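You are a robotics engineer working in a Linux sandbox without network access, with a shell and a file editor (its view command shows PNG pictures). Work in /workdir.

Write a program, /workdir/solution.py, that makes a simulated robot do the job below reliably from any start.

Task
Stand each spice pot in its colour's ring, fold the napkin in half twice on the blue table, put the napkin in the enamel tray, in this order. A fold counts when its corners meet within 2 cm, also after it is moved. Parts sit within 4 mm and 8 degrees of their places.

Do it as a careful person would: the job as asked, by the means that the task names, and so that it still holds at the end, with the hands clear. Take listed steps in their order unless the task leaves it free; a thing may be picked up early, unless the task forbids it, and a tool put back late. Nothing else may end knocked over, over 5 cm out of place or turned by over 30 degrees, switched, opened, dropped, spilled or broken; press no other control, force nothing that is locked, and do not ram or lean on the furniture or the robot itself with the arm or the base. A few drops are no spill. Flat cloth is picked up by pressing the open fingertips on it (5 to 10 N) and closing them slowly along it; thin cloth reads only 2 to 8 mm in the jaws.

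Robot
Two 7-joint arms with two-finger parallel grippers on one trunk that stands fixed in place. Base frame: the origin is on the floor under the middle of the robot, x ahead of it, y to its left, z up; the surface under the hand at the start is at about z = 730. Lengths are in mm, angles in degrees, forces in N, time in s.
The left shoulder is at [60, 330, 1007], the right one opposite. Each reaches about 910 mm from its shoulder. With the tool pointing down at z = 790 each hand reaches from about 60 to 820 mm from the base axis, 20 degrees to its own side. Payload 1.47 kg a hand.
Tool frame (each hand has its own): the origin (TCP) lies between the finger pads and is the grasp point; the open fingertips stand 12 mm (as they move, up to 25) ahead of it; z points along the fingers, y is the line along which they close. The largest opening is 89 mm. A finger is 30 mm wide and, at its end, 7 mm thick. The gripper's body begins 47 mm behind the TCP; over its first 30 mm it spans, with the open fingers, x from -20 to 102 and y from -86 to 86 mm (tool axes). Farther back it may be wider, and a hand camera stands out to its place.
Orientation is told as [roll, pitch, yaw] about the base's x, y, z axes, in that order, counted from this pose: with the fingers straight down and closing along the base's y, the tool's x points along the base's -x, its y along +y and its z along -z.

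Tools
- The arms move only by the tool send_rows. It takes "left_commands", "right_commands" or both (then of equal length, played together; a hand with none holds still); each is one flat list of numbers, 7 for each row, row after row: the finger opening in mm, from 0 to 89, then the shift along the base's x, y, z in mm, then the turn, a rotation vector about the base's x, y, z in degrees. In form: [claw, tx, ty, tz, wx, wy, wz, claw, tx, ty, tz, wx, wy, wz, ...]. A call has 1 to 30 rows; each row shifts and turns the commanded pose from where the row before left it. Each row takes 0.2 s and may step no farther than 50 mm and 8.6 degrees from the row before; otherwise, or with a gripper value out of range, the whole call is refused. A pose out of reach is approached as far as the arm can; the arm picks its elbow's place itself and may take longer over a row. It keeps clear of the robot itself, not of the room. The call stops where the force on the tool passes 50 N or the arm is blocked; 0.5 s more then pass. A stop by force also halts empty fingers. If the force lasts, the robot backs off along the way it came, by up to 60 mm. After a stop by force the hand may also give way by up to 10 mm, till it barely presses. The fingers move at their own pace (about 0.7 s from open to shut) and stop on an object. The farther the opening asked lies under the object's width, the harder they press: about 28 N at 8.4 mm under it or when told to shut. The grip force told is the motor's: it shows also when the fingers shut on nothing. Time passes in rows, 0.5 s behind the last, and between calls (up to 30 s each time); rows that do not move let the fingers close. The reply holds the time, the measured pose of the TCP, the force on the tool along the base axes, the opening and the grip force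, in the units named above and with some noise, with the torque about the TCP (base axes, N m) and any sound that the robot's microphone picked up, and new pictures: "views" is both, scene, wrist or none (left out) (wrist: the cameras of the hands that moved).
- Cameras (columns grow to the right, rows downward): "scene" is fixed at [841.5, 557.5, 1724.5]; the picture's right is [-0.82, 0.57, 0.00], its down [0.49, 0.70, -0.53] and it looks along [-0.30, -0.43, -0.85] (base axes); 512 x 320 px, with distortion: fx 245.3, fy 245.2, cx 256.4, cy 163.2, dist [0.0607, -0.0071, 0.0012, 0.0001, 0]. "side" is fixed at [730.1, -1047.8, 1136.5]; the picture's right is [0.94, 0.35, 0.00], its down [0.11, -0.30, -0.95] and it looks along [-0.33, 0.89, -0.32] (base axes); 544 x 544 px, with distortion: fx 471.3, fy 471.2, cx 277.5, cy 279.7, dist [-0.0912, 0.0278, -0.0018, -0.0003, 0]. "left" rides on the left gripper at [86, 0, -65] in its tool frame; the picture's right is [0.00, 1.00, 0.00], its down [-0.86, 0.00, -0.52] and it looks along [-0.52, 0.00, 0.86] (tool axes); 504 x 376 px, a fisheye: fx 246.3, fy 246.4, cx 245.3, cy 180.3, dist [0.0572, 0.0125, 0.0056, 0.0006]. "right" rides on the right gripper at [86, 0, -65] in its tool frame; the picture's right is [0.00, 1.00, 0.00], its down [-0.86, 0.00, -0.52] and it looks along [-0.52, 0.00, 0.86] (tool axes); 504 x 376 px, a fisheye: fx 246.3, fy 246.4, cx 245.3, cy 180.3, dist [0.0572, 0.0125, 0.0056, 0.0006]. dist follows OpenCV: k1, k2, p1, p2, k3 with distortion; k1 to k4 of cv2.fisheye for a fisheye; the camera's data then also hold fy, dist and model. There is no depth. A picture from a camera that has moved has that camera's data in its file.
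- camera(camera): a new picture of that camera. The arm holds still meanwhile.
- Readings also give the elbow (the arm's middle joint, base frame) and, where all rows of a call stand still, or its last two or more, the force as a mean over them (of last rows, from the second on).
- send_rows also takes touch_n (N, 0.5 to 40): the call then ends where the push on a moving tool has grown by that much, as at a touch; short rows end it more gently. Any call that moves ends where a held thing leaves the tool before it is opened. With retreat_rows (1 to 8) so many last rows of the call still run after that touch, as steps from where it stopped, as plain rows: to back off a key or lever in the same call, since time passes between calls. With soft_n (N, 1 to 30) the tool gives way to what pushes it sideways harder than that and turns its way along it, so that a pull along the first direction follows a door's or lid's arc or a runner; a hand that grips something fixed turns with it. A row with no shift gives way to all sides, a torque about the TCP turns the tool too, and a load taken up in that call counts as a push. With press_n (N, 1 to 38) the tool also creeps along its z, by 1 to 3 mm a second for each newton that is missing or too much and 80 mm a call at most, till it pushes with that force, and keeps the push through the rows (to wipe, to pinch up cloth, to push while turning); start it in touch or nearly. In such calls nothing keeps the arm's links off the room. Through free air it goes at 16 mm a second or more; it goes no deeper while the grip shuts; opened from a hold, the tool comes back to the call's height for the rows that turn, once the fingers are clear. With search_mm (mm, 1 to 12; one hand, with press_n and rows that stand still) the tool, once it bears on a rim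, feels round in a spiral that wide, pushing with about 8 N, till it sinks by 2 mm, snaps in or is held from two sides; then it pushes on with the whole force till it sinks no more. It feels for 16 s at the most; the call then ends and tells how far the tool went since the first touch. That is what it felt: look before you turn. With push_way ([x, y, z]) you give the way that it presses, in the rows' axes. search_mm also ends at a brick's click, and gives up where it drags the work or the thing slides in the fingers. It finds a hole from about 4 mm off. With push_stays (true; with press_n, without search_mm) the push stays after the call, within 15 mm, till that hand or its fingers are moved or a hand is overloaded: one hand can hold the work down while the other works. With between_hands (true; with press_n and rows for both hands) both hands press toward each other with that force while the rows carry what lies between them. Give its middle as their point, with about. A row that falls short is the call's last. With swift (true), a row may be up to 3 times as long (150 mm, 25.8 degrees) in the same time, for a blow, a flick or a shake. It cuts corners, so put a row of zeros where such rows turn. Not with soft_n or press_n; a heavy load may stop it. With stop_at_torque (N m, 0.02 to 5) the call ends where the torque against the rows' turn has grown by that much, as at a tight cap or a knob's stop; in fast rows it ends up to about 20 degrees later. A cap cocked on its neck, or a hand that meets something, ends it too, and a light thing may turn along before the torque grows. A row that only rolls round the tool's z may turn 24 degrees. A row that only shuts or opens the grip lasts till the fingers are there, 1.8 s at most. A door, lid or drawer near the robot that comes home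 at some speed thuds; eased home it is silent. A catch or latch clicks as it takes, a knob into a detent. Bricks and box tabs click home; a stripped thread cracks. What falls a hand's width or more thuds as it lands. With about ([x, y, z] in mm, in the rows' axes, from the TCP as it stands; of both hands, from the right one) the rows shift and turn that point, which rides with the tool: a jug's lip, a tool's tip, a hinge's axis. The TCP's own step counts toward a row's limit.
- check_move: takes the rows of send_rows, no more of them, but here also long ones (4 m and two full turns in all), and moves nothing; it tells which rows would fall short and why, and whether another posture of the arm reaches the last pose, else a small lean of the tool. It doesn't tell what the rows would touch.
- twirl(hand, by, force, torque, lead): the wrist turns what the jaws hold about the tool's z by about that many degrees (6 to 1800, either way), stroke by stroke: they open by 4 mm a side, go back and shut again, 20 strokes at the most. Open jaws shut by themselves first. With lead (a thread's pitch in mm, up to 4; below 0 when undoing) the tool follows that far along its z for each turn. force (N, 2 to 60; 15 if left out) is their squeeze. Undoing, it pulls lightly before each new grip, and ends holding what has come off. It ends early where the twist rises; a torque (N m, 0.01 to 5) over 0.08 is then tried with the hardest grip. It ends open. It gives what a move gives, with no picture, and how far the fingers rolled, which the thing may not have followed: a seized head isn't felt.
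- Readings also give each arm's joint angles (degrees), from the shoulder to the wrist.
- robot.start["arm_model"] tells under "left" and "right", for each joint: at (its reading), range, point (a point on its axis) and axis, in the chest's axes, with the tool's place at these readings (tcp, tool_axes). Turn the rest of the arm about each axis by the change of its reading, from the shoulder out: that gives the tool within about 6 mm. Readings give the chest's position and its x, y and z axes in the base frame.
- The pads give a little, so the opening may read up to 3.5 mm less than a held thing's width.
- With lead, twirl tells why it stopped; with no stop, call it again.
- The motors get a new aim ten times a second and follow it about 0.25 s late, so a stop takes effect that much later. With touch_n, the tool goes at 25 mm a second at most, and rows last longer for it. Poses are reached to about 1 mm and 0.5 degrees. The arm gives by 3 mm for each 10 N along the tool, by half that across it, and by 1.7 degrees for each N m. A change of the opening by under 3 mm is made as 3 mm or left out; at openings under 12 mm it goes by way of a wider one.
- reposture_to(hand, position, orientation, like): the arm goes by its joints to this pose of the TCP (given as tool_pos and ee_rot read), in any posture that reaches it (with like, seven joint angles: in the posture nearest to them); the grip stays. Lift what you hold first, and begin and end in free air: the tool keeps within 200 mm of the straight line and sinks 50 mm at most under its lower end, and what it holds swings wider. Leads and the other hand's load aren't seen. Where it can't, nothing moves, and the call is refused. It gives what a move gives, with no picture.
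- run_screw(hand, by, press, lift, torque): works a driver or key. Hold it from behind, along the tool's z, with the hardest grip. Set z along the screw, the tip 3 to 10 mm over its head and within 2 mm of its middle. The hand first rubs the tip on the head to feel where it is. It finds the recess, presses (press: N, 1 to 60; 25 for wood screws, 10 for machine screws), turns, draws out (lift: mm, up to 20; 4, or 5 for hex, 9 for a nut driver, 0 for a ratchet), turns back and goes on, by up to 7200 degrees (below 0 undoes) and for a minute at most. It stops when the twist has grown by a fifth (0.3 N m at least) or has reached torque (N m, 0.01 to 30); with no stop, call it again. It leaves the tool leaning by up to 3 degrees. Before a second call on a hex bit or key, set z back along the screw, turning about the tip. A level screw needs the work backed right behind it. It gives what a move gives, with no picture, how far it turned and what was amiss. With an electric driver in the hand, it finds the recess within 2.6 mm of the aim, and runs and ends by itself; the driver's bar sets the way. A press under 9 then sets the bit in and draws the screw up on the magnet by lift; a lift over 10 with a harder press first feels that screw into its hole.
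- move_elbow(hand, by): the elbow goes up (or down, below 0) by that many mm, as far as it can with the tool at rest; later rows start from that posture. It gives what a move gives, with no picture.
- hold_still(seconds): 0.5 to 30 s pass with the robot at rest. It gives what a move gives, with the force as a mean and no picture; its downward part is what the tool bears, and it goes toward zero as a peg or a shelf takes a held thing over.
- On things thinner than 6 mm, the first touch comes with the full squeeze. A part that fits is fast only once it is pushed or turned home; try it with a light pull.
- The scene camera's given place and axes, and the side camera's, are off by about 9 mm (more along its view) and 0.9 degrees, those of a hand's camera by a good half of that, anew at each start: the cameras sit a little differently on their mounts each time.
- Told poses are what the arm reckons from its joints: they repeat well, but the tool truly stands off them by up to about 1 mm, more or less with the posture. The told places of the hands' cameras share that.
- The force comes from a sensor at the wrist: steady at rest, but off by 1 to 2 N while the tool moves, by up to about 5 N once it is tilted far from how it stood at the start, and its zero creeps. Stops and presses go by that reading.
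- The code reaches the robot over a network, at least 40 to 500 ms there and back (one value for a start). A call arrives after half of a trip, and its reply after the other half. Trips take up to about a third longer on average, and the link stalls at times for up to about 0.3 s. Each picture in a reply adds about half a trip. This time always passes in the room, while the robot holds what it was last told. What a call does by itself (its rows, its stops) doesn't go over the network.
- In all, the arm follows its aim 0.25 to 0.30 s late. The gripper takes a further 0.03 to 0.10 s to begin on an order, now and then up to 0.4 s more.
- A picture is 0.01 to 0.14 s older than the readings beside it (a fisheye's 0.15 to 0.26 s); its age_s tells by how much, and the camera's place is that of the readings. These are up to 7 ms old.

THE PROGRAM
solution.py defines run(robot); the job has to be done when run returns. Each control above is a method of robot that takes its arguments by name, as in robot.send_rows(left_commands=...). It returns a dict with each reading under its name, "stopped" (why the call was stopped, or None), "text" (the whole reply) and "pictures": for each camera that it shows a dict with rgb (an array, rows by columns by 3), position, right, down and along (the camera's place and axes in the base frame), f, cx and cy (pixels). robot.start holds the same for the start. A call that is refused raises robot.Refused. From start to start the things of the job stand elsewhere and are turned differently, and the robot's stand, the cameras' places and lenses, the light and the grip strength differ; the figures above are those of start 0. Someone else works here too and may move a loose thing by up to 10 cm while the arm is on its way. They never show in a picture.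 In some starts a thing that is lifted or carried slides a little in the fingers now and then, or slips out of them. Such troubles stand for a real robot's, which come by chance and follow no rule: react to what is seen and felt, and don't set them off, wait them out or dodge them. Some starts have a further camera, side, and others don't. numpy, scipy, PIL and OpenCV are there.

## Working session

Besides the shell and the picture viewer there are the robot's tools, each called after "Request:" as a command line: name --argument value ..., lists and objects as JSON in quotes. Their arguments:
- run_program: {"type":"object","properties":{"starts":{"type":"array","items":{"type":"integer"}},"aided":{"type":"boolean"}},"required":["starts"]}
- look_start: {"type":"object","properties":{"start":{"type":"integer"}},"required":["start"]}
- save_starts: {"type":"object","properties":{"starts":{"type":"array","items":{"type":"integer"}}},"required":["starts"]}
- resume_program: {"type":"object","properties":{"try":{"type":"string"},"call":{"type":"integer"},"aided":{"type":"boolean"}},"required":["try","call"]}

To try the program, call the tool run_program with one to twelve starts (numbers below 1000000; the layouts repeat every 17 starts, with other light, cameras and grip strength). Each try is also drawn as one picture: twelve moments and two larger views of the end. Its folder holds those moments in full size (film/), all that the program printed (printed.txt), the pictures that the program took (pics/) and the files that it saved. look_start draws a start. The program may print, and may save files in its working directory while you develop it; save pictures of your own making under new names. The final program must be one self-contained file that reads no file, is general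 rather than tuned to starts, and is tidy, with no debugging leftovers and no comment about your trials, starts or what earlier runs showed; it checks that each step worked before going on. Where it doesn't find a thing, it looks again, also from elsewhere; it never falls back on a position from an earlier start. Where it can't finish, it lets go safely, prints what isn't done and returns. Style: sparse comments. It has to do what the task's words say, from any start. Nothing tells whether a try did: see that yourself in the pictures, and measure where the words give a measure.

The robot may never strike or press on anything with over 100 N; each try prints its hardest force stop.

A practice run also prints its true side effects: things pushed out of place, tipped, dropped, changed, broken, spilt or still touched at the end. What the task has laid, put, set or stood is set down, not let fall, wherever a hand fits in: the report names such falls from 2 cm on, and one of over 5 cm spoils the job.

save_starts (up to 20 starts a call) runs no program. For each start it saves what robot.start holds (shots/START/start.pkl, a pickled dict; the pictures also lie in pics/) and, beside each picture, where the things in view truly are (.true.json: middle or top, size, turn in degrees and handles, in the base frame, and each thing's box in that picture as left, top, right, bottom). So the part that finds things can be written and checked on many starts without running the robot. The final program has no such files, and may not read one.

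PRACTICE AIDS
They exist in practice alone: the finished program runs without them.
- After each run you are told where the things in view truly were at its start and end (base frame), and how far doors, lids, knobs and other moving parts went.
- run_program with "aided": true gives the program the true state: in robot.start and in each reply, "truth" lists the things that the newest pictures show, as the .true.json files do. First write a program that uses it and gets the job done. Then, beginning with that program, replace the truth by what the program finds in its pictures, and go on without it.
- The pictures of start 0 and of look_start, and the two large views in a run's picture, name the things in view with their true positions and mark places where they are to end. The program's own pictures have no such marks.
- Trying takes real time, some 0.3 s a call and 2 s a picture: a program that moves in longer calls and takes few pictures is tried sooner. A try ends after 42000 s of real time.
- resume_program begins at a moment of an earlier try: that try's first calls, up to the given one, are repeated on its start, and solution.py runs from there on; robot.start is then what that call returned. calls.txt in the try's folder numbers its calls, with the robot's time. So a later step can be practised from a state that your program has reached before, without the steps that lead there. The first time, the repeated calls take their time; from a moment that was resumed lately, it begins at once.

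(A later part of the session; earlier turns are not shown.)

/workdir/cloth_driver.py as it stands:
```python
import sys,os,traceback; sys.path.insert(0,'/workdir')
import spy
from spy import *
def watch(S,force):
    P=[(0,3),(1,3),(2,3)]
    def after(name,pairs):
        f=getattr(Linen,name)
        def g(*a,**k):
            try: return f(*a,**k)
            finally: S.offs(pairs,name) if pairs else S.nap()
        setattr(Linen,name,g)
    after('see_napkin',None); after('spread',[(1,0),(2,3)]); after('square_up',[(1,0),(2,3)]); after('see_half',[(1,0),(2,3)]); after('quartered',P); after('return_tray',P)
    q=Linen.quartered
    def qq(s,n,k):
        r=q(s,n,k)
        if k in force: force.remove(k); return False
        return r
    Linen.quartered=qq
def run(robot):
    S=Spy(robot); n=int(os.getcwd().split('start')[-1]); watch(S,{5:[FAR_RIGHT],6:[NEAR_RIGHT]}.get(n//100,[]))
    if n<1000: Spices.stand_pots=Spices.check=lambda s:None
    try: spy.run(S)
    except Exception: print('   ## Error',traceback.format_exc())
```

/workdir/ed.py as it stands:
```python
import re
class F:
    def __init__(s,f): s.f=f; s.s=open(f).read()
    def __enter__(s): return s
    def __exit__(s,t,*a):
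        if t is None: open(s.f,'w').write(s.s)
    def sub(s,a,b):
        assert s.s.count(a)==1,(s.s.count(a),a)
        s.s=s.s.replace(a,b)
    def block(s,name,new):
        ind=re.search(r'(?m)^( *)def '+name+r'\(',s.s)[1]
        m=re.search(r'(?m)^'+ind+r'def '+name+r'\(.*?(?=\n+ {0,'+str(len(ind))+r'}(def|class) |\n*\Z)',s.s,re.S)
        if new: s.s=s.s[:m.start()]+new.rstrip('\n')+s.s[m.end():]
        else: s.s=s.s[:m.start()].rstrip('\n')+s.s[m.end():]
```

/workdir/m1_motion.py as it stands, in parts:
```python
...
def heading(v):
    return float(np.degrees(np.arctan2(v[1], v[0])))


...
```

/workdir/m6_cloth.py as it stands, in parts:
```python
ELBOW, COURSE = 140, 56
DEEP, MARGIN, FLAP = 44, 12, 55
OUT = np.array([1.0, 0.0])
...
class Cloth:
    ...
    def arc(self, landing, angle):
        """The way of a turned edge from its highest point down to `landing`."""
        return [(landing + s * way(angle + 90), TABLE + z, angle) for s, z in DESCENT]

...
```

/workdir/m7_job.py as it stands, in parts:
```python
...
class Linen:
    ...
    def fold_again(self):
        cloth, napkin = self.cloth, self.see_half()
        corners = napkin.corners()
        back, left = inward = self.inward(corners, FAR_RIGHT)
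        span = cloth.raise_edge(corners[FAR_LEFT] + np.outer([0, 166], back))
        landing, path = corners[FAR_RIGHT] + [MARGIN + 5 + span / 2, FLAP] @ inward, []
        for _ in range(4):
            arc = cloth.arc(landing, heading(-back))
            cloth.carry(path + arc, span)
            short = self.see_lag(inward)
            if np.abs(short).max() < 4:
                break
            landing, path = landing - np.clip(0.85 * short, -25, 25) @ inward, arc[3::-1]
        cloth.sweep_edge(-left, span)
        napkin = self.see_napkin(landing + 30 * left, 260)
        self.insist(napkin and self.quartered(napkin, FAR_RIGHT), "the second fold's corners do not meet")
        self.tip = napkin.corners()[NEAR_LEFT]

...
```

```bash
cd /workdir && python3 - <<'E'
from ed import F
with F('m6_cloth.py') as f:
    f.sub("DEEP, MARGIN, FLAP = 44, 12, 55","DEEP, MARGIN, FLAP, LEAD = 44, 12, 54, 5")
with F('m7_job.py') as f:
    f.sub("[MARGIN + 5 + span / 2, FLAP]","[MARGIN - 4 + span / 2, FLAP]")
    f.sub("arc = cloth.arc(landing, heading(-back))\n","arc = cloth.arc(landing, heading(-back) + LEAD)  # the stiff crease needs the longer way\n")
    f.sub("np.abs(short).max() < 4:","np.abs(short).max() < 5:")
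E
cp cloth_driver.py solution.py; cat m3_pots.py m4_spices.py
```

```text
POT_RADIUS, POT_HEIGHT = 15, 56
STAND, RING, RING_TOP, SEAT = 77, 18.5, TABLE + 26, TABLE + 11


def pot_outline(view, centre, axis):
    """Points on a pot's outline in the picture, and their outward normals."""
    first = unit(np.cross(axis, [1, 2, 3]))
    rim = centre + POT_RADIUS * circle(36) @ [first, np.cross(axis, first)]
    ends = view.pixels(np.vstack([rim + axis * POT_HEIGHT / 2, rim - axis * POT_HEIGHT / 2]))
    hull = cv2.convexHull(np.float32(ends))[:, 0]
    hull = np.vstack([hull, hull[:1]])
    run = np.r_[0, np.cumsum(np.linalg.norm(np.diff(hull, axis=0), axis=1))]
    points = np.stack([np.interp(np.linspace(0, run[-1], 48, endpoint=False), run, hull[:, k]) for k in (0, 1)], 1)
    normals = (np.roll(points, -1, 0) - np.roll(points, 1, 0))[:, ::-1] * [1, -1]
    return points, normals / np.linalg.norm(normals, axis=1, keepdims=True)


def outline_fit(view, colour, centres, axis):
    """How well a pot of this colour and axis fits at each of these middles."""
    middle = centres.mean(0)
    points, normals = pot_outline(view, middle, axis)
    points = points + (view.pixels(centres) - view.pixels(middle))[:, None]
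    margin = max(2.2, 2.5 * view.focal[0] / norm(middle - view.place))
    inner, outer, own = points - margin * normals, points + margin * normals, view.paint(colour)
    contrast = np.minimum(np.linalg.norm(sample(view.tint, inner) - sample(view.tint, outer), axis=-1) / 0.2, 1)
    return (contrast * (0.25 + 0.75 * sample(own, inner)) * (1 - sample(own, outer)) * sample(view.clear, inner)).mean(1)


def match_pot(view, colour, centre, axis, reach):
    """The best fit within `reach` of `centre`, at its height, and where that is."""
    centres = centre + np.insert(grid(reach, reach / 10).reshape(-1, 2), 2, 0, 1)
    scores = outline_fit(view, colour, centres, axis)
    return scores.max(), np.average(centres, 0, np.exp(100 * (scores - scores.max())))


def capped(view, colour, ring):
    """Whether a cap of this colour shows where it would top a pot that stands in this ring."""
    tints = view.read(view.tint, ring + grid(18, 1), SEAT + POT_HEIGHT)
    own = np.float32(nearest_tint(tints, [1, 1, 0.5]) == NAMES.index(colour))
    return cv2.filter2D(own, -1, spot_filter(0, 12, 1))[14:-14, 14:-14].max() > 0.75


def settle_pot(view, centre, axis):
    for _ in range(2):
        centre = at(view.ground(view.pixels(centre) + view.snap(*pot_outline(view, centre, axis)), centre[2]), centre[2])
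    return centre


def pot_spots(view, colour, z):
    """Middles of the pot-sized patches of this colour."""
    places = view.place[:2] + grid(1.3 * (view.place[2] - z), 2)
    patch = view.read(view.paint(colour), places, z)
    depth = 2 * ndi.distance_transform_edt(cv2.GaussianBlur(patch, (0, 0), 1) > 0.5)
    labels, count = ndi.label(depth > 4)
    peaks = ndi.maximum_position(depth, labels, range(1, count + 1))
    return [places[p] for p in sorted(peaks, key=lambda p: -depth[p]) if 6 < depth[p] < 22][:8]


def rings_at(pose):
    """The rings' middles for the stand's x, y and turn."""
    return pose[:2] + np.vstack([[0, 0], 54 * way(pose[2] + np.arange(7) * 360 / 7).T])


def best_pose(maps, places, turns):
    """The stand's pose at which the rings' maps sum highest, and their mean there."""
    best, step, size = (-1, None), places[1, 0, 0] - places[0, 0, 0], len(places)
    maps = [np.pad(m, 40) for m in maps]
    for angle in turns:
        starts = 40 + np.int32(np.round(rings_at(np.array([0, 0, angle])) / step))
        total = sum(m[i:i + size, j:j + size] for m, (i, j) in zip(maps, starts)) / len(maps)
        if total.max() > best[0]:
            best = total.max(), np.r_[places.reshape(-1, 2)[total.argmax()], angle]
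    return best


def ring_points(view, middles):
    """Points on the crests of the rings near these middles, and how clear each is."""
    spokes, steps = circle(32), np.arange(-3.5, 3.6, 0.25)
    lines = middles[:, None, None] + spokes[:, None] * (RING + steps[:, None])
    light = view.read(cv2.GaussianBlur(view.image.max(-1), (0, 0), 0.6), lines, RING_TOP)
    height = light.max(-1) - np.maximum(light[..., 0], light[..., -1])
    crest = np.maximum(light - (light.max(-1) - 0.5 * height - 1e-3)[..., None], 0)
    points = middles[:, None] + spokes * (RING + crest @ steps / crest.sum(-1))[..., None]
    return points, np.minimum(height / 25, 1) * view.sees(points, RING_TOP)


def settle_stand(view, pose, weights=np.ones(8)):
    for _ in range(3):
        points, clear = ring_points(view, rings_at(pose))
        misses = lambda p: np.r_[((np.linalg.norm(points - rings_at(p)[:, None], axis=-1) - RING) * clear * weights[:, None]).ravel(),
                                 0.1 * (p - pose)]
        pose = least_squares(misses, pose, loss="cauchy", f_scale=0.4).x
    return pose


def empty_stand(view):
    """The empty stand's pose, its white ring the first of the outer ones, and its rings' colours; or None."""
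    places = view.place[:2] + grid(1.7 * (view.place[2] - RING_TOP), 2)
    light = view.read(np.log(view.image.max(-1) + 8), places, RING_TOP)
    crest = spot_filter(RING, 2, 2)
    ridge = cv2.filter2D(light, -1, crest) - np.maximum(*[cv2.filter2D(light, -1, spot_filter(r, 2, 2)) for r in (12, 24.5)])
    score, pose = best_pose([np.clip(ridge, 0, 0.15) * view.sees(places, RING_TOP)] * 8, places, np.arange(0, 51, 3))
    if score < 0.06 or not view.sees(pose[:2] + 76 * circle(12), RING_TOP).all():
        return None
    pose = settle_stand(view, pose)
    tints = np.median(view.read(view.tint, rings_at(pose)[:, None] + RING * circle(24), RING_TOP), 1)
    _, order = linear_sum_assignment(((tints[:, None] - list(COLOURS.values())) ** 2).sum(-1))
    colours = [NAMES[k] for k in order]
    first = max(colours.index("white"), 1)
    return pose + [0, 0, (first - 1) * 360 / 7], colours[:1] + colours[first:] + colours[1:first]


def calibrate(views, poses, fixed=None):
    """A camera's mount, the stand's pose and the worst view's misfit, from views of the empty stand."""
    values = np.r_[np.zeros(6), poses[0] if fixed is None else fixed]
    for _ in range(2):
        crests = [ring_points(view, rings_at(pose)) for view, pose in zip(views, poses)]
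        pixels = [v.pixels(np.insert(points, 2, RING_TOP, -1)) for v, (points, _) in zip(views, crests)]

        def misses(values):
            middles, out = rings_at(values[6:] if fixed is None else fixed)[:, None], []
            for view, pixel, (_, clear) in zip(views, pixels, crests):
                view.aim(values[:6])
                out.append((np.linalg.norm(view.ground(pixel, RING_TOP) - middles, axis=-1) - RING) * clear)
            return np.r_[np.arcsinh(np.ravel(out)), values[:3] * 0.5, values[3:6] * 6]

        values = least_squares(misses, values).x
        poses = [values[6:]] * len(views)
        errors = misses(values)[:-6].reshape(len(views), -1)
    return values[:6], values[6:], np.sqrt((errors ** 2).mean(1)).max()


def find_stand(view, colours, filled):
    """The stand's pose by the colours of its rings and of the pots in them, or None."""
    places = view.place[:2] + grid(1.5 * (view.place[2] - RING_TOP), 2)
    maps = [cv2.filter2D(view.read(view.paint(c), places, z), -1, spot_filter(*shape, 2)) for c in colours
            for z, shape in [(SEAT + POT_HEIGHT, (0, 12)) if c in filled else (RING_TOP, (RING, 2))]]
    score, pose = best_pose(maps, places, range(0, 360, 3))
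    return pose if score > 0.45 else None


def find_pot(view, colour, allowed, lying=False):
    """The best fit of an upright or lying pot of this colour at an allowed place: its score and middle."""
    best, z = (0, None), TABLE + (POT_RADIUS if lying else POT_HEIGHT / 2)
    for spot in filter(allowed, pot_spots(view, colour, 2 * z - TABLE)):
        for axis in np.insert(circle(24)[:12], 2, 0, 1) if lying else [UP]:
            _, centre = match_pot(view, colour, at(spot, z), axis, 25 if lying else 20)
            best = max(best, match_pot(view, colour, centre, axis, 5), key=lambda fit: fit[0])
    return best


def fit_pot(views, colour, spot):
    """Score, middle and axis of a pot near `spot`: flat or upright on the table, or else anyhow on something."""
    def fit(spot, reach, step, lean, angle, floors):
        axis = -facing(angle, lean)[:, 2]
        rise = POT_HEIGHT / 2 * axis[2] + POT_RADIUS * norm(axis[:2])
        centres = np.vstack([np.insert(spot[:2] + grid(reach, step).reshape(-1, 2), 2, floor + rise, 1) for floor in floors])
        scores = np.mean([outline_fit(view, colour, centres, axis) for view in views], 0)
        centre = np.average(centres, 0, np.exp(100 * (scores - scores.max())))
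        return scores.max() - 0.12 * (floors[0] > TABLE), centre, axis, lean, angle, floors

    raised = range(SEAT, TABLE + 47, 5)
    poses = [(0, 0, [TABLE]), (0, 0, raised)] + [(90, a, floors) for a in range(0, 180, 15) for floors in ([TABLE], raised)]
    poses += [(lean, angle, raised) for lean in (35, 65) for angle in range(0, 360, 24)]
    _, centre, _, lean, angle, floors = max((fit(spot, 30, 4, *pose) for pose in poses), key=lambda f: f[0])
    fits = [fit(centre, 5, 1, lean, angle + twist, floors) for twist in range(-15, 16, 3)]
    weights = np.exp([50 * f[0] for f in fits])
    return max(f[0] for f in fits), *(np.average([f[k] for f in fits], 0, weights) for k in (1, 2))


def holes(view, centre, axis):
    """How clearly the end that `axis` points to shows the cap's six holes."""
    first = unit(np.cross(axis, [1, 2, 3]))
    rings = grid(3, 0.5).reshape(-1, 1, 2) + 8.5 * circle(36)
    tints = sample(view.tint, view.pixels(centre + axis * POT_HEIGHT / 2 + rings @ [first, np.cross(axis, first)]))
    waves = np.linalg.norm(np.fft.rfft(tints, axis=1), axis=-1)
    return (waves[:, 6] - waves[:, [4, 5, 7, 8]].max(1)).max()
GRIP = POT_HEIGHT - 10
SURVEY = [(430, -250), (700, -250), (700, -580), (400, -580), (430, 50), (700, 50)]


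class Spices:
    """The right hand stands the pots in their rings."""

    def __init__(self, rig, eyes):
        self.rig, self.eyes = rig, eyes
        self.stand, self.colours, self.filled, self.spots = None, None, set(), {}

    def sight_stand(self):
        for spot in SURVEY:
            view = self.eyes.look("right", at(spot, TABLE), 360)
            found = view and empty_stand(view)
            if found:
                self.stand, self.colours = found
                return
        raise Trouble("the spice stand was not found")

    def views_of_stand(self, hand, looks):
        views = filter(None, (self.eyes.look(hand, at(self.stand, RING_TOP), *look) for look in looks))
        return [(view, found[0]) for view in views if (found := empty_stand(view))]

    def calibrate(self):
        """Finds the stand, and from several views of it how the cameras truly sit on the hands."""
        rig, eyes = self.rig, self.eyes
        for _ in range(3):
            rig.rest("left")
            self.sight_stand()
            seen = self.views_of_stand("right", [(300, -50, 28), (190, -125, 17), (190, -35, 17), (190, 55, 17),
                                                 (210, 135, 17), (300, 40, 5)])
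            if len(seen) < 3:
                continue
            eyes.mount["right"], self.stand, misfit = calibrate(*zip(*seen))
            print("   ## cal", len(seen), eyes.mount["right"], self.stand, misfit)
            rig.rest("right")
            seen = self.views_of_stand("left", [(330, 0, 5), (260, 0, 25), (330, -70, 19), (330, 70, 19)])
            if misfit < 0.8 and seen:
                eyes.mount["left"], _, misfit = calibrate(*zip(*seen), fixed=self.stand)
                print("   ## cal", len(seen), eyes.mount["left"], misfit)
                if misfit < 1.5:
                    return rig.rest("left")
        raise Trouble("the cameras could not be checked against the spice stand")

    def track_stand(self, view, colour=None):
        """Notes the stand's pose; tells whether the view shows it."""
        pose = view and find_stand(view, self.colours, self.filled)
        if pose is not None:
            weights = [(c not in self.filled) * (1 + (c == colour)) for c in self.colours]
            self.stand = settle_stand(view, pose, np.array(weights))
        print("   ## stand", self.stand, pose)
        return pose is not None

    def seek_stand(self):
        need(any(self.track_stand(self.eyes.look("right", at(spot, TABLE), 330)) for spot in [self.stand, *SURVEY]),
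             "the spice stand was not found again")

    def ring(self, colour):
        return rings_at(self.stand)[self.colours.index(colour)]

    def loose(self, spot):
        return norm(spot - self.stand[:2]) > STAND + 8 and self.eyes.room(spot, small=90) > 0

    def survey(self):
        """Views of the whole of the right hand's part of the table."""
        views = list(filter(None, (self.eyes.look("right", at(spot, TABLE), 360) for spot in SURVEY)))
        for view in views:
            self.eyes.chart(view)
        return views

    def approach(self, colour):
        """The heading and lean of the hand that leave its fingers most room round this pot."""
        spot, out = self.spots[colour], self.rig.bearing("right", self.spots[colour])
        choices = []
        for twist in range(-90, 91, 15):
            fingers = spot + np.array([[x, y] for x in (-15, 0, 15) for y in (-36, -25, 25, 36)]) @ [way(out + twist), way(out + twist + 90)]
            room = min(self.room(fingers, colour), 18)
            choices += [(abs(twist) / 30 + abs(lean) / 3 - room, out + twist, lean) for lean in (0, 10, 20, 30, 40)]
        for _, angle, lean in sorted(choices):
            if self.rig.flies("right", at(spot, TABLE + GRIP), facing(angle, lean)):
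                return angle, lean
        raise Trouble(f"the {colour} pot is out of reach")

    def room(self, places, colour):
        """How far these places are from the other pots and from all large things."""
        others = [np.linalg.norm(places - spot, axis=-1).min() - POT_RADIUS for c, spot in self.spots.items() if c != colour]
        return min([self.eyes.room(places, small=70).min(), *others])

    def holds(self):
        return 25 < self.rig.gap("right") < 33

    def let_go(self, opening=40):
        self.rig.grip(["right"], opening)
        self.rig.rise(["right"], HIGH)
        self.rig.grip(["right"], OPEN)

    def lift(self, colour):
        self.rig.grip(["right"], 20)
        need(self.holds() and self.rig.rise(["right"], HIGH) and self.holds(), f"the {colour} pot is not in the fingers")

    def take(self, colour):
        """Picks the upright pot up; gives the hand's lean."""
        rig = self.rig
        for leeway in (5.5, 7.5, 8.5, 8.5):
            angle, lean = self.approach(colour)
            guess, axes = self.spots[colour], facing(angle, lean)
            need(rig.fly("right", at(guess - 30 * way(angle), TABLE + 130), axes), f"the hand could not get over the {colour} pot")
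            view = self.eyes.view("right")
            score, centre = find_pot(view, colour, self.loose)
            print("   ## pot", colour, round(score, 2), centre, round(find_pot(view, colour, self.loose, lying=True)[0], 2), angle, lean)
            need(score > max(0.45, find_pot(view, colour, self.loose, lying=True)[0]), f"the {colour} pot does not stand there")
            self.spots[colour] = spot = settle_pot(view, centre, UP)[:2]
            if norm(spot - guess) > 12:
                continue
            rig.move({"right": [(at(spot, TABLE + z), axes, 48) for z in (115, 90)]})
            if rig.go("right", at(spot, TABLE + GRIP), touch_n=4):
                score, centre = match_pot(self.eyes.view("right"), colour, at(spot, TABLE + POT_HEIGHT / 2), UP, 10)
                print("   ## between", round(score, 2), round(norm(centre[:2] - spot), 1))
                if score > 0.12 and norm(centre[:2] - spot) < leeway:
                    self.lift(colour)
                    return lean
            self.let_go(48)
        raise Trouble(f"the {colour} pot could not be picked up")

    def carry(self, place, angle, lean):
        """Takes the held pot over `place`, the wrist turning through its middle."""
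        rig, here = self.rig, self.rig.place("right")
        middle = (here[:2] + place[:2]) / 2
        twists = [wrap(a - rig.bearing("right", p)) for a, p in ((heading(rig.axes("right")[:, 0]), here), (angle, place))]
        moved = rig.move({"right": [(at(middle, HIGH), facing(rig.bearing("right", middle) + np.mean(twists), lean)),
                                    (at(place, HIGH), facing(angle, lean))]}, step=30)
        need(moved and self.holds(), "a pot was lost on its way")

    def lower(self, place):
        """Lowers the held pot till it bears; tells how far above `place` the hand then is."""
        rig = self.rig
        rig.go("right", place + 80 * UP, step=25)
        rig.go("right", place - 7 * UP, touch_n=3)
        need(self.holds(), "a pot slipped from the fingers")
        return rig.place("right")[2] - place[2]

    def missing(self, colours):
        """Those of these pots that no view shows in their rings."""
        for twist in (0, -70, 70):
            if colours and twist < 0:
                self.seek_stand()
            if view := colours and self.eyes.look("right", at(self.stand, RING_TOP), 230, twist):
                colours = {colour for colour in colours if not capped(view, colour, self.ring(colour))}
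        return colours

    def put(self, colour, lean):
        rig = self.rig
        for _ in range(4):
            ring, out = self.ring(colour), rig.bearing("right", self.stand)
            angle = out + wrap(heading(ring - self.stand[:2]) + 90 - out, 180) * (colour != self.colours[0])
            self.carry(ring - (55 - lean) * way(angle), angle, lean)
            if not self.track_stand(self.eyes.view("right"), colour):
                self.seek_stand()
            elif norm(self.ring(colour) - ring) < 10:
                early = self.lower(at(self.ring(colour), SEAT + GRIP))
                print("   ## depth", early)
                if early > 4:
                    self.wiggle()
                    print("   ## wiggled", rig.place("right")[2] - SEAT - GRIP)
                if early > -5:
                    self.let_go()
                    return need(capped(self.eyes.view("right"), colour, self.ring(colour)), f"the {colour} pot does not show in its ring")
                rig.rise(["right"], HIGH)
        raise Trouble(f"the {colour} pot did not go into its ring")

    def wiggle(self):
        """The pot bears early: on the rim, or on the floor because it has slid in the fingers. This seats it either way."""
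        loop = np.vstack([[0, 0], 1.8 * circle(8), [1.8, 0], [0, 0]])
        rows = [[20, *step, 0, 0, 0, 0] for step in np.diff(loop, axis=0)]
        self.rig.rows({"right": rows + [[20, *STILL]] * 8}, press_n=6, push_way=[0, 0, -1])

    def hints(self, colour):
        """Places where a strayed pot may be, the likeliest first."""
        if colour in self.spots:
            yield self.spots.pop(colour)
        fits, tried = [find_pot(view, colour, self.loose, lying) for view in self.survey() for lying in (False, True)], []
        for score, centre in sorted(fits, key=lambda fit: -fit[0]):
            if score > 0.3 and all(norm(centre[:2] - spot) > 60 for spot in tried):
                tried.append(centre[:2])
                yield centre[:2]
        self.seek_stand()
        yield self.stand[:2]

    def locate(self, colour):
        """The middle and axis of a pot that may lie anyhow."""
        best = (0,)
        for hint in self.hints(colour):
            views = list(filter(None, (self.eyes.look("right", at(hint, TABLE + 20), 220, twist, 26) for twist in (-70, 70))))
            spots = [s for view in views[:1] for s in pot_spots(view, colour, TABLE + 35) if norm(s - hint) < 110]
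            best = max([best, *(fit_pot(views, colour, spot) for spot in spots[:4])], key=lambda fit: fit[0])
            print("   ## located", colour, best, len(views))
            if best[0] > 0.6:
                break
        need(best[0] > 0.5, f"the {colour} pot was not found")
        return best[1:]

    def elbow_room(self, spot, angle, colour):
        """The room for standing up a pot that lies here along `angle`; none where the wrist could not do it."""
        out = spot - self.rig.arm["right"].shoulder[:2]
        if not 340 < norm(out) < 580 or abs(wrap(angle - heading(out) - 90, 180)) > 22:
            return 0
        return min(self.room(spot + np.arange(-100, 101, 25)[:, None] * way(angle), colour), 100)

    def bench(self, colour):
        """A free place and heading for a pot to lie."""
        shoulder = self.rig.arm["right"].shoulder[:2]
        choices = [(shoulder + radius * way(out), out + 90 + twist) for radius in (470, 420, 520, 380, 550)
                   for out in range(-40, 76, 5) for twist in (0, -12, 12)]
        return max(choices, key=lambda choice: self.elbow_room(*choice, colour))

    def shift(self, colour, centre, axis):
        """Takes a pot as it lies and sets it down at a free place: upright if it nearly is, else flat."""
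        rig, rise = self.rig, np.degrees(np.arcsin(axis[2]))
        hold = centre + axis * 18 * axis[2]
        choices = sorted((abs(roll) + lean, sign, lean, roll) for sign in (1, -1) for lean in (0, 10, 20, 30, 40)
                         for roll in (0, 10, -10, 20, -20))
        for _, sign, lean, roll in choices:
            axes, last = turn(roll * axis) @ facing(heading(sign * axis), lean), lean + sign * (90 * (rise > 50) - rise)
            place = hold - axes[:, 2] * (13 + abs(roll) / 3 + lean / 6) * norm(axis[:2])
            if -12 < last < 55 and rig.flies("right", place, axes):
                break
        else:
            raise Trouble(f"the {colour} pot lies out of reach")
        need(rig.fly("right", place + 85 * UP, axes), f"the hand could not get over the {colour} pot")
        rig.go("right", place + 60 * UP, opening=44)
        if not rig.go("right", place, touch_n=4):
            need(rig.place("right")[2] < place[2] + 7, f"the fingers did not get round the {colour} pot")
            rig.go("right", rig.place("right") + 2 * UP)
        offset = (centre - rig.place("right")) @ axes
        self.lift(colour)
        spot, angle = self.bench(colour)
        twist = wrap(heading(sign * axis) - rig.bearing("right", centre))
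        angle = rig.bearing("right", spot) if rise > 50 else angle - 180 * (twist < 0)
        place = at(spot, TABLE + (POT_HEIGHT / 2 if rise > 50 else POT_RADIUS)) - facing(angle, last) @ offset
        self.carry(place, angle, last)
        self.lower(place)
        self.let_go()
        self.spots[colour] = spot

    def stand_up(self, colour, centre, axis):
        """Takes a lying pot by its cap end and rolls it upright."""
        rig, ends = self.rig, []
        for end in (at(unit(axis[:2]), 0), -at(unit(axis[:2]), 0)):
            need(rig.fly("right", at(centre + 45 * end, TABLE + 85), facing(heading(end))), f"the hand could not get over the {colour} pot")
            view = self.eyes.view("right")
            score, seen = match_pot(view, colour, at(centre, TABLE + POT_RADIUS), end, 10)
            need(score > 0.3, f"the {colour} pot has rolled away")
            seen = settle_pot(view, seen, end)
            ends.append((holes(view, seen, end), heading(end), seen))
        print("   ## ends", ends)
        _, angle, _ = max(ends)
        hold = (ends[0][2] + ends[1][2])[:2] / 2 + 16 * way(angle)

        def pose(z, lean, opening=None):
            return at(hold, TABLE + z) - 17.5 * facing(angle, lean)[:, 2], facing(angle, lean), opening

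        need(rig.fly("right", *pose(75, -20)[:2]) and rig.move({"right": [pose(55, -20, 46)]}), f"the hand could not get over the {colour} pot")
        rig.move({"right": [pose(POT_RADIUS, -20)]}, touch_n=4)
        rig.grip(["right"], 20)
        rolled = self.holds() and rig.move({"right": [pose(40, -20), pose(58, 10), pose(60, 40), pose(58, 70)]}, step=12)
        rig.move({"right": [(rig.place("right") - (21 if rolled else 3) * UP,)]}, touch_n=3)
        rig.grip(["right"], 50)
        rig.move({"right": [(rig.place("right") + 50 * UP,), (at(hold, HIGH), facing(angle, 30)), (at(hold, HIGH), facing(angle), OPEN)]}, step=25)
        self.spots[colour] = hold

    def recover(self, colour):
        """Finds a strayed pot and leaves it upright on the table; tells whether it stands in its ring after all."""
        if colour not in self.spots and not self.missing({colour}):
            return True
        for _ in range(6):
            centre, axis = self.locate(colour)
            height = centre[2] - TABLE
            if axis[2] > 0.93 and norm(centre[:2] - self.ring(colour)) < 6 and height < 47:
                return True
            if axis[2] > 0.93 and self.loose(centre[:2]) and height < 35:
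                self.spots[colour] = centre[:2]
                return False
            if axis[2] < 0.25 and height < 22 and self.elbow_room(centre[:2], heading(axis), colour) > 55:
                self.stand_up(colour, centre, axis)
            else:
                self.shift(colour, centre, axis)
        raise Trouble(f"the {colour} pot could not be stood up")

    def unload(self, colour):
        """Leaves the hand empty and high."""
        if self.holds():
            self.rig.rise(["right"], HIGH)
            self.rig.go("right", at(self.bench(colour)[0], HIGH), step=30)
            self.rig.go("right", at(self.rig.place("right"), TABLE + 20), touch_n=3)
        self.let_go(max(self.rig.claw["right"], 40))

    def fill(self):
        todo = sorted((c for c in COLOURS if c not in self.filled), key=lambda c: c != self.colours[0])
        tries = dict.fromkeys(todo, 0)
        while todo:
            colour = todo.pop(0)
            print("   ## ---", colour)
            tries[colour] += 1
            try:
                if not ((tries[colour] > 1 or colour not in self.spots) and self.recover(colour)):
                    lean = self.take(colour)
                    del self.spots[colour]
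                    self.put(colour, lean)
                self.filled.add(colour)
            except Trouble as trouble:
                print("Trouble:", trouble)
                self.unload(colour)
                if tries[colour] < 6:
                    todo.insert(0 if tries[colour] < 3 else len(todo), colour)

    def stand_pots(self):
        views = self.survey()
        for colour in COLOURS:
            score, centre = max((find_pot(view, colour, self.loose) for view in views), key=lambda fit: fit[0])
            if score > 0.3:
                self.spots[colour] = centre[:2]
        self.fill()
        self.check()

    def check(self):
        self.rig.rest("left")
        if gone := self.missing(set(self.filled)):
            self.filled -= gone
            self.fill()
        need(len(self.filled) == len(COLOURS), "pots not in their rings: " + ", ".join(c for c in COLOURS if c not in self.filled))
```

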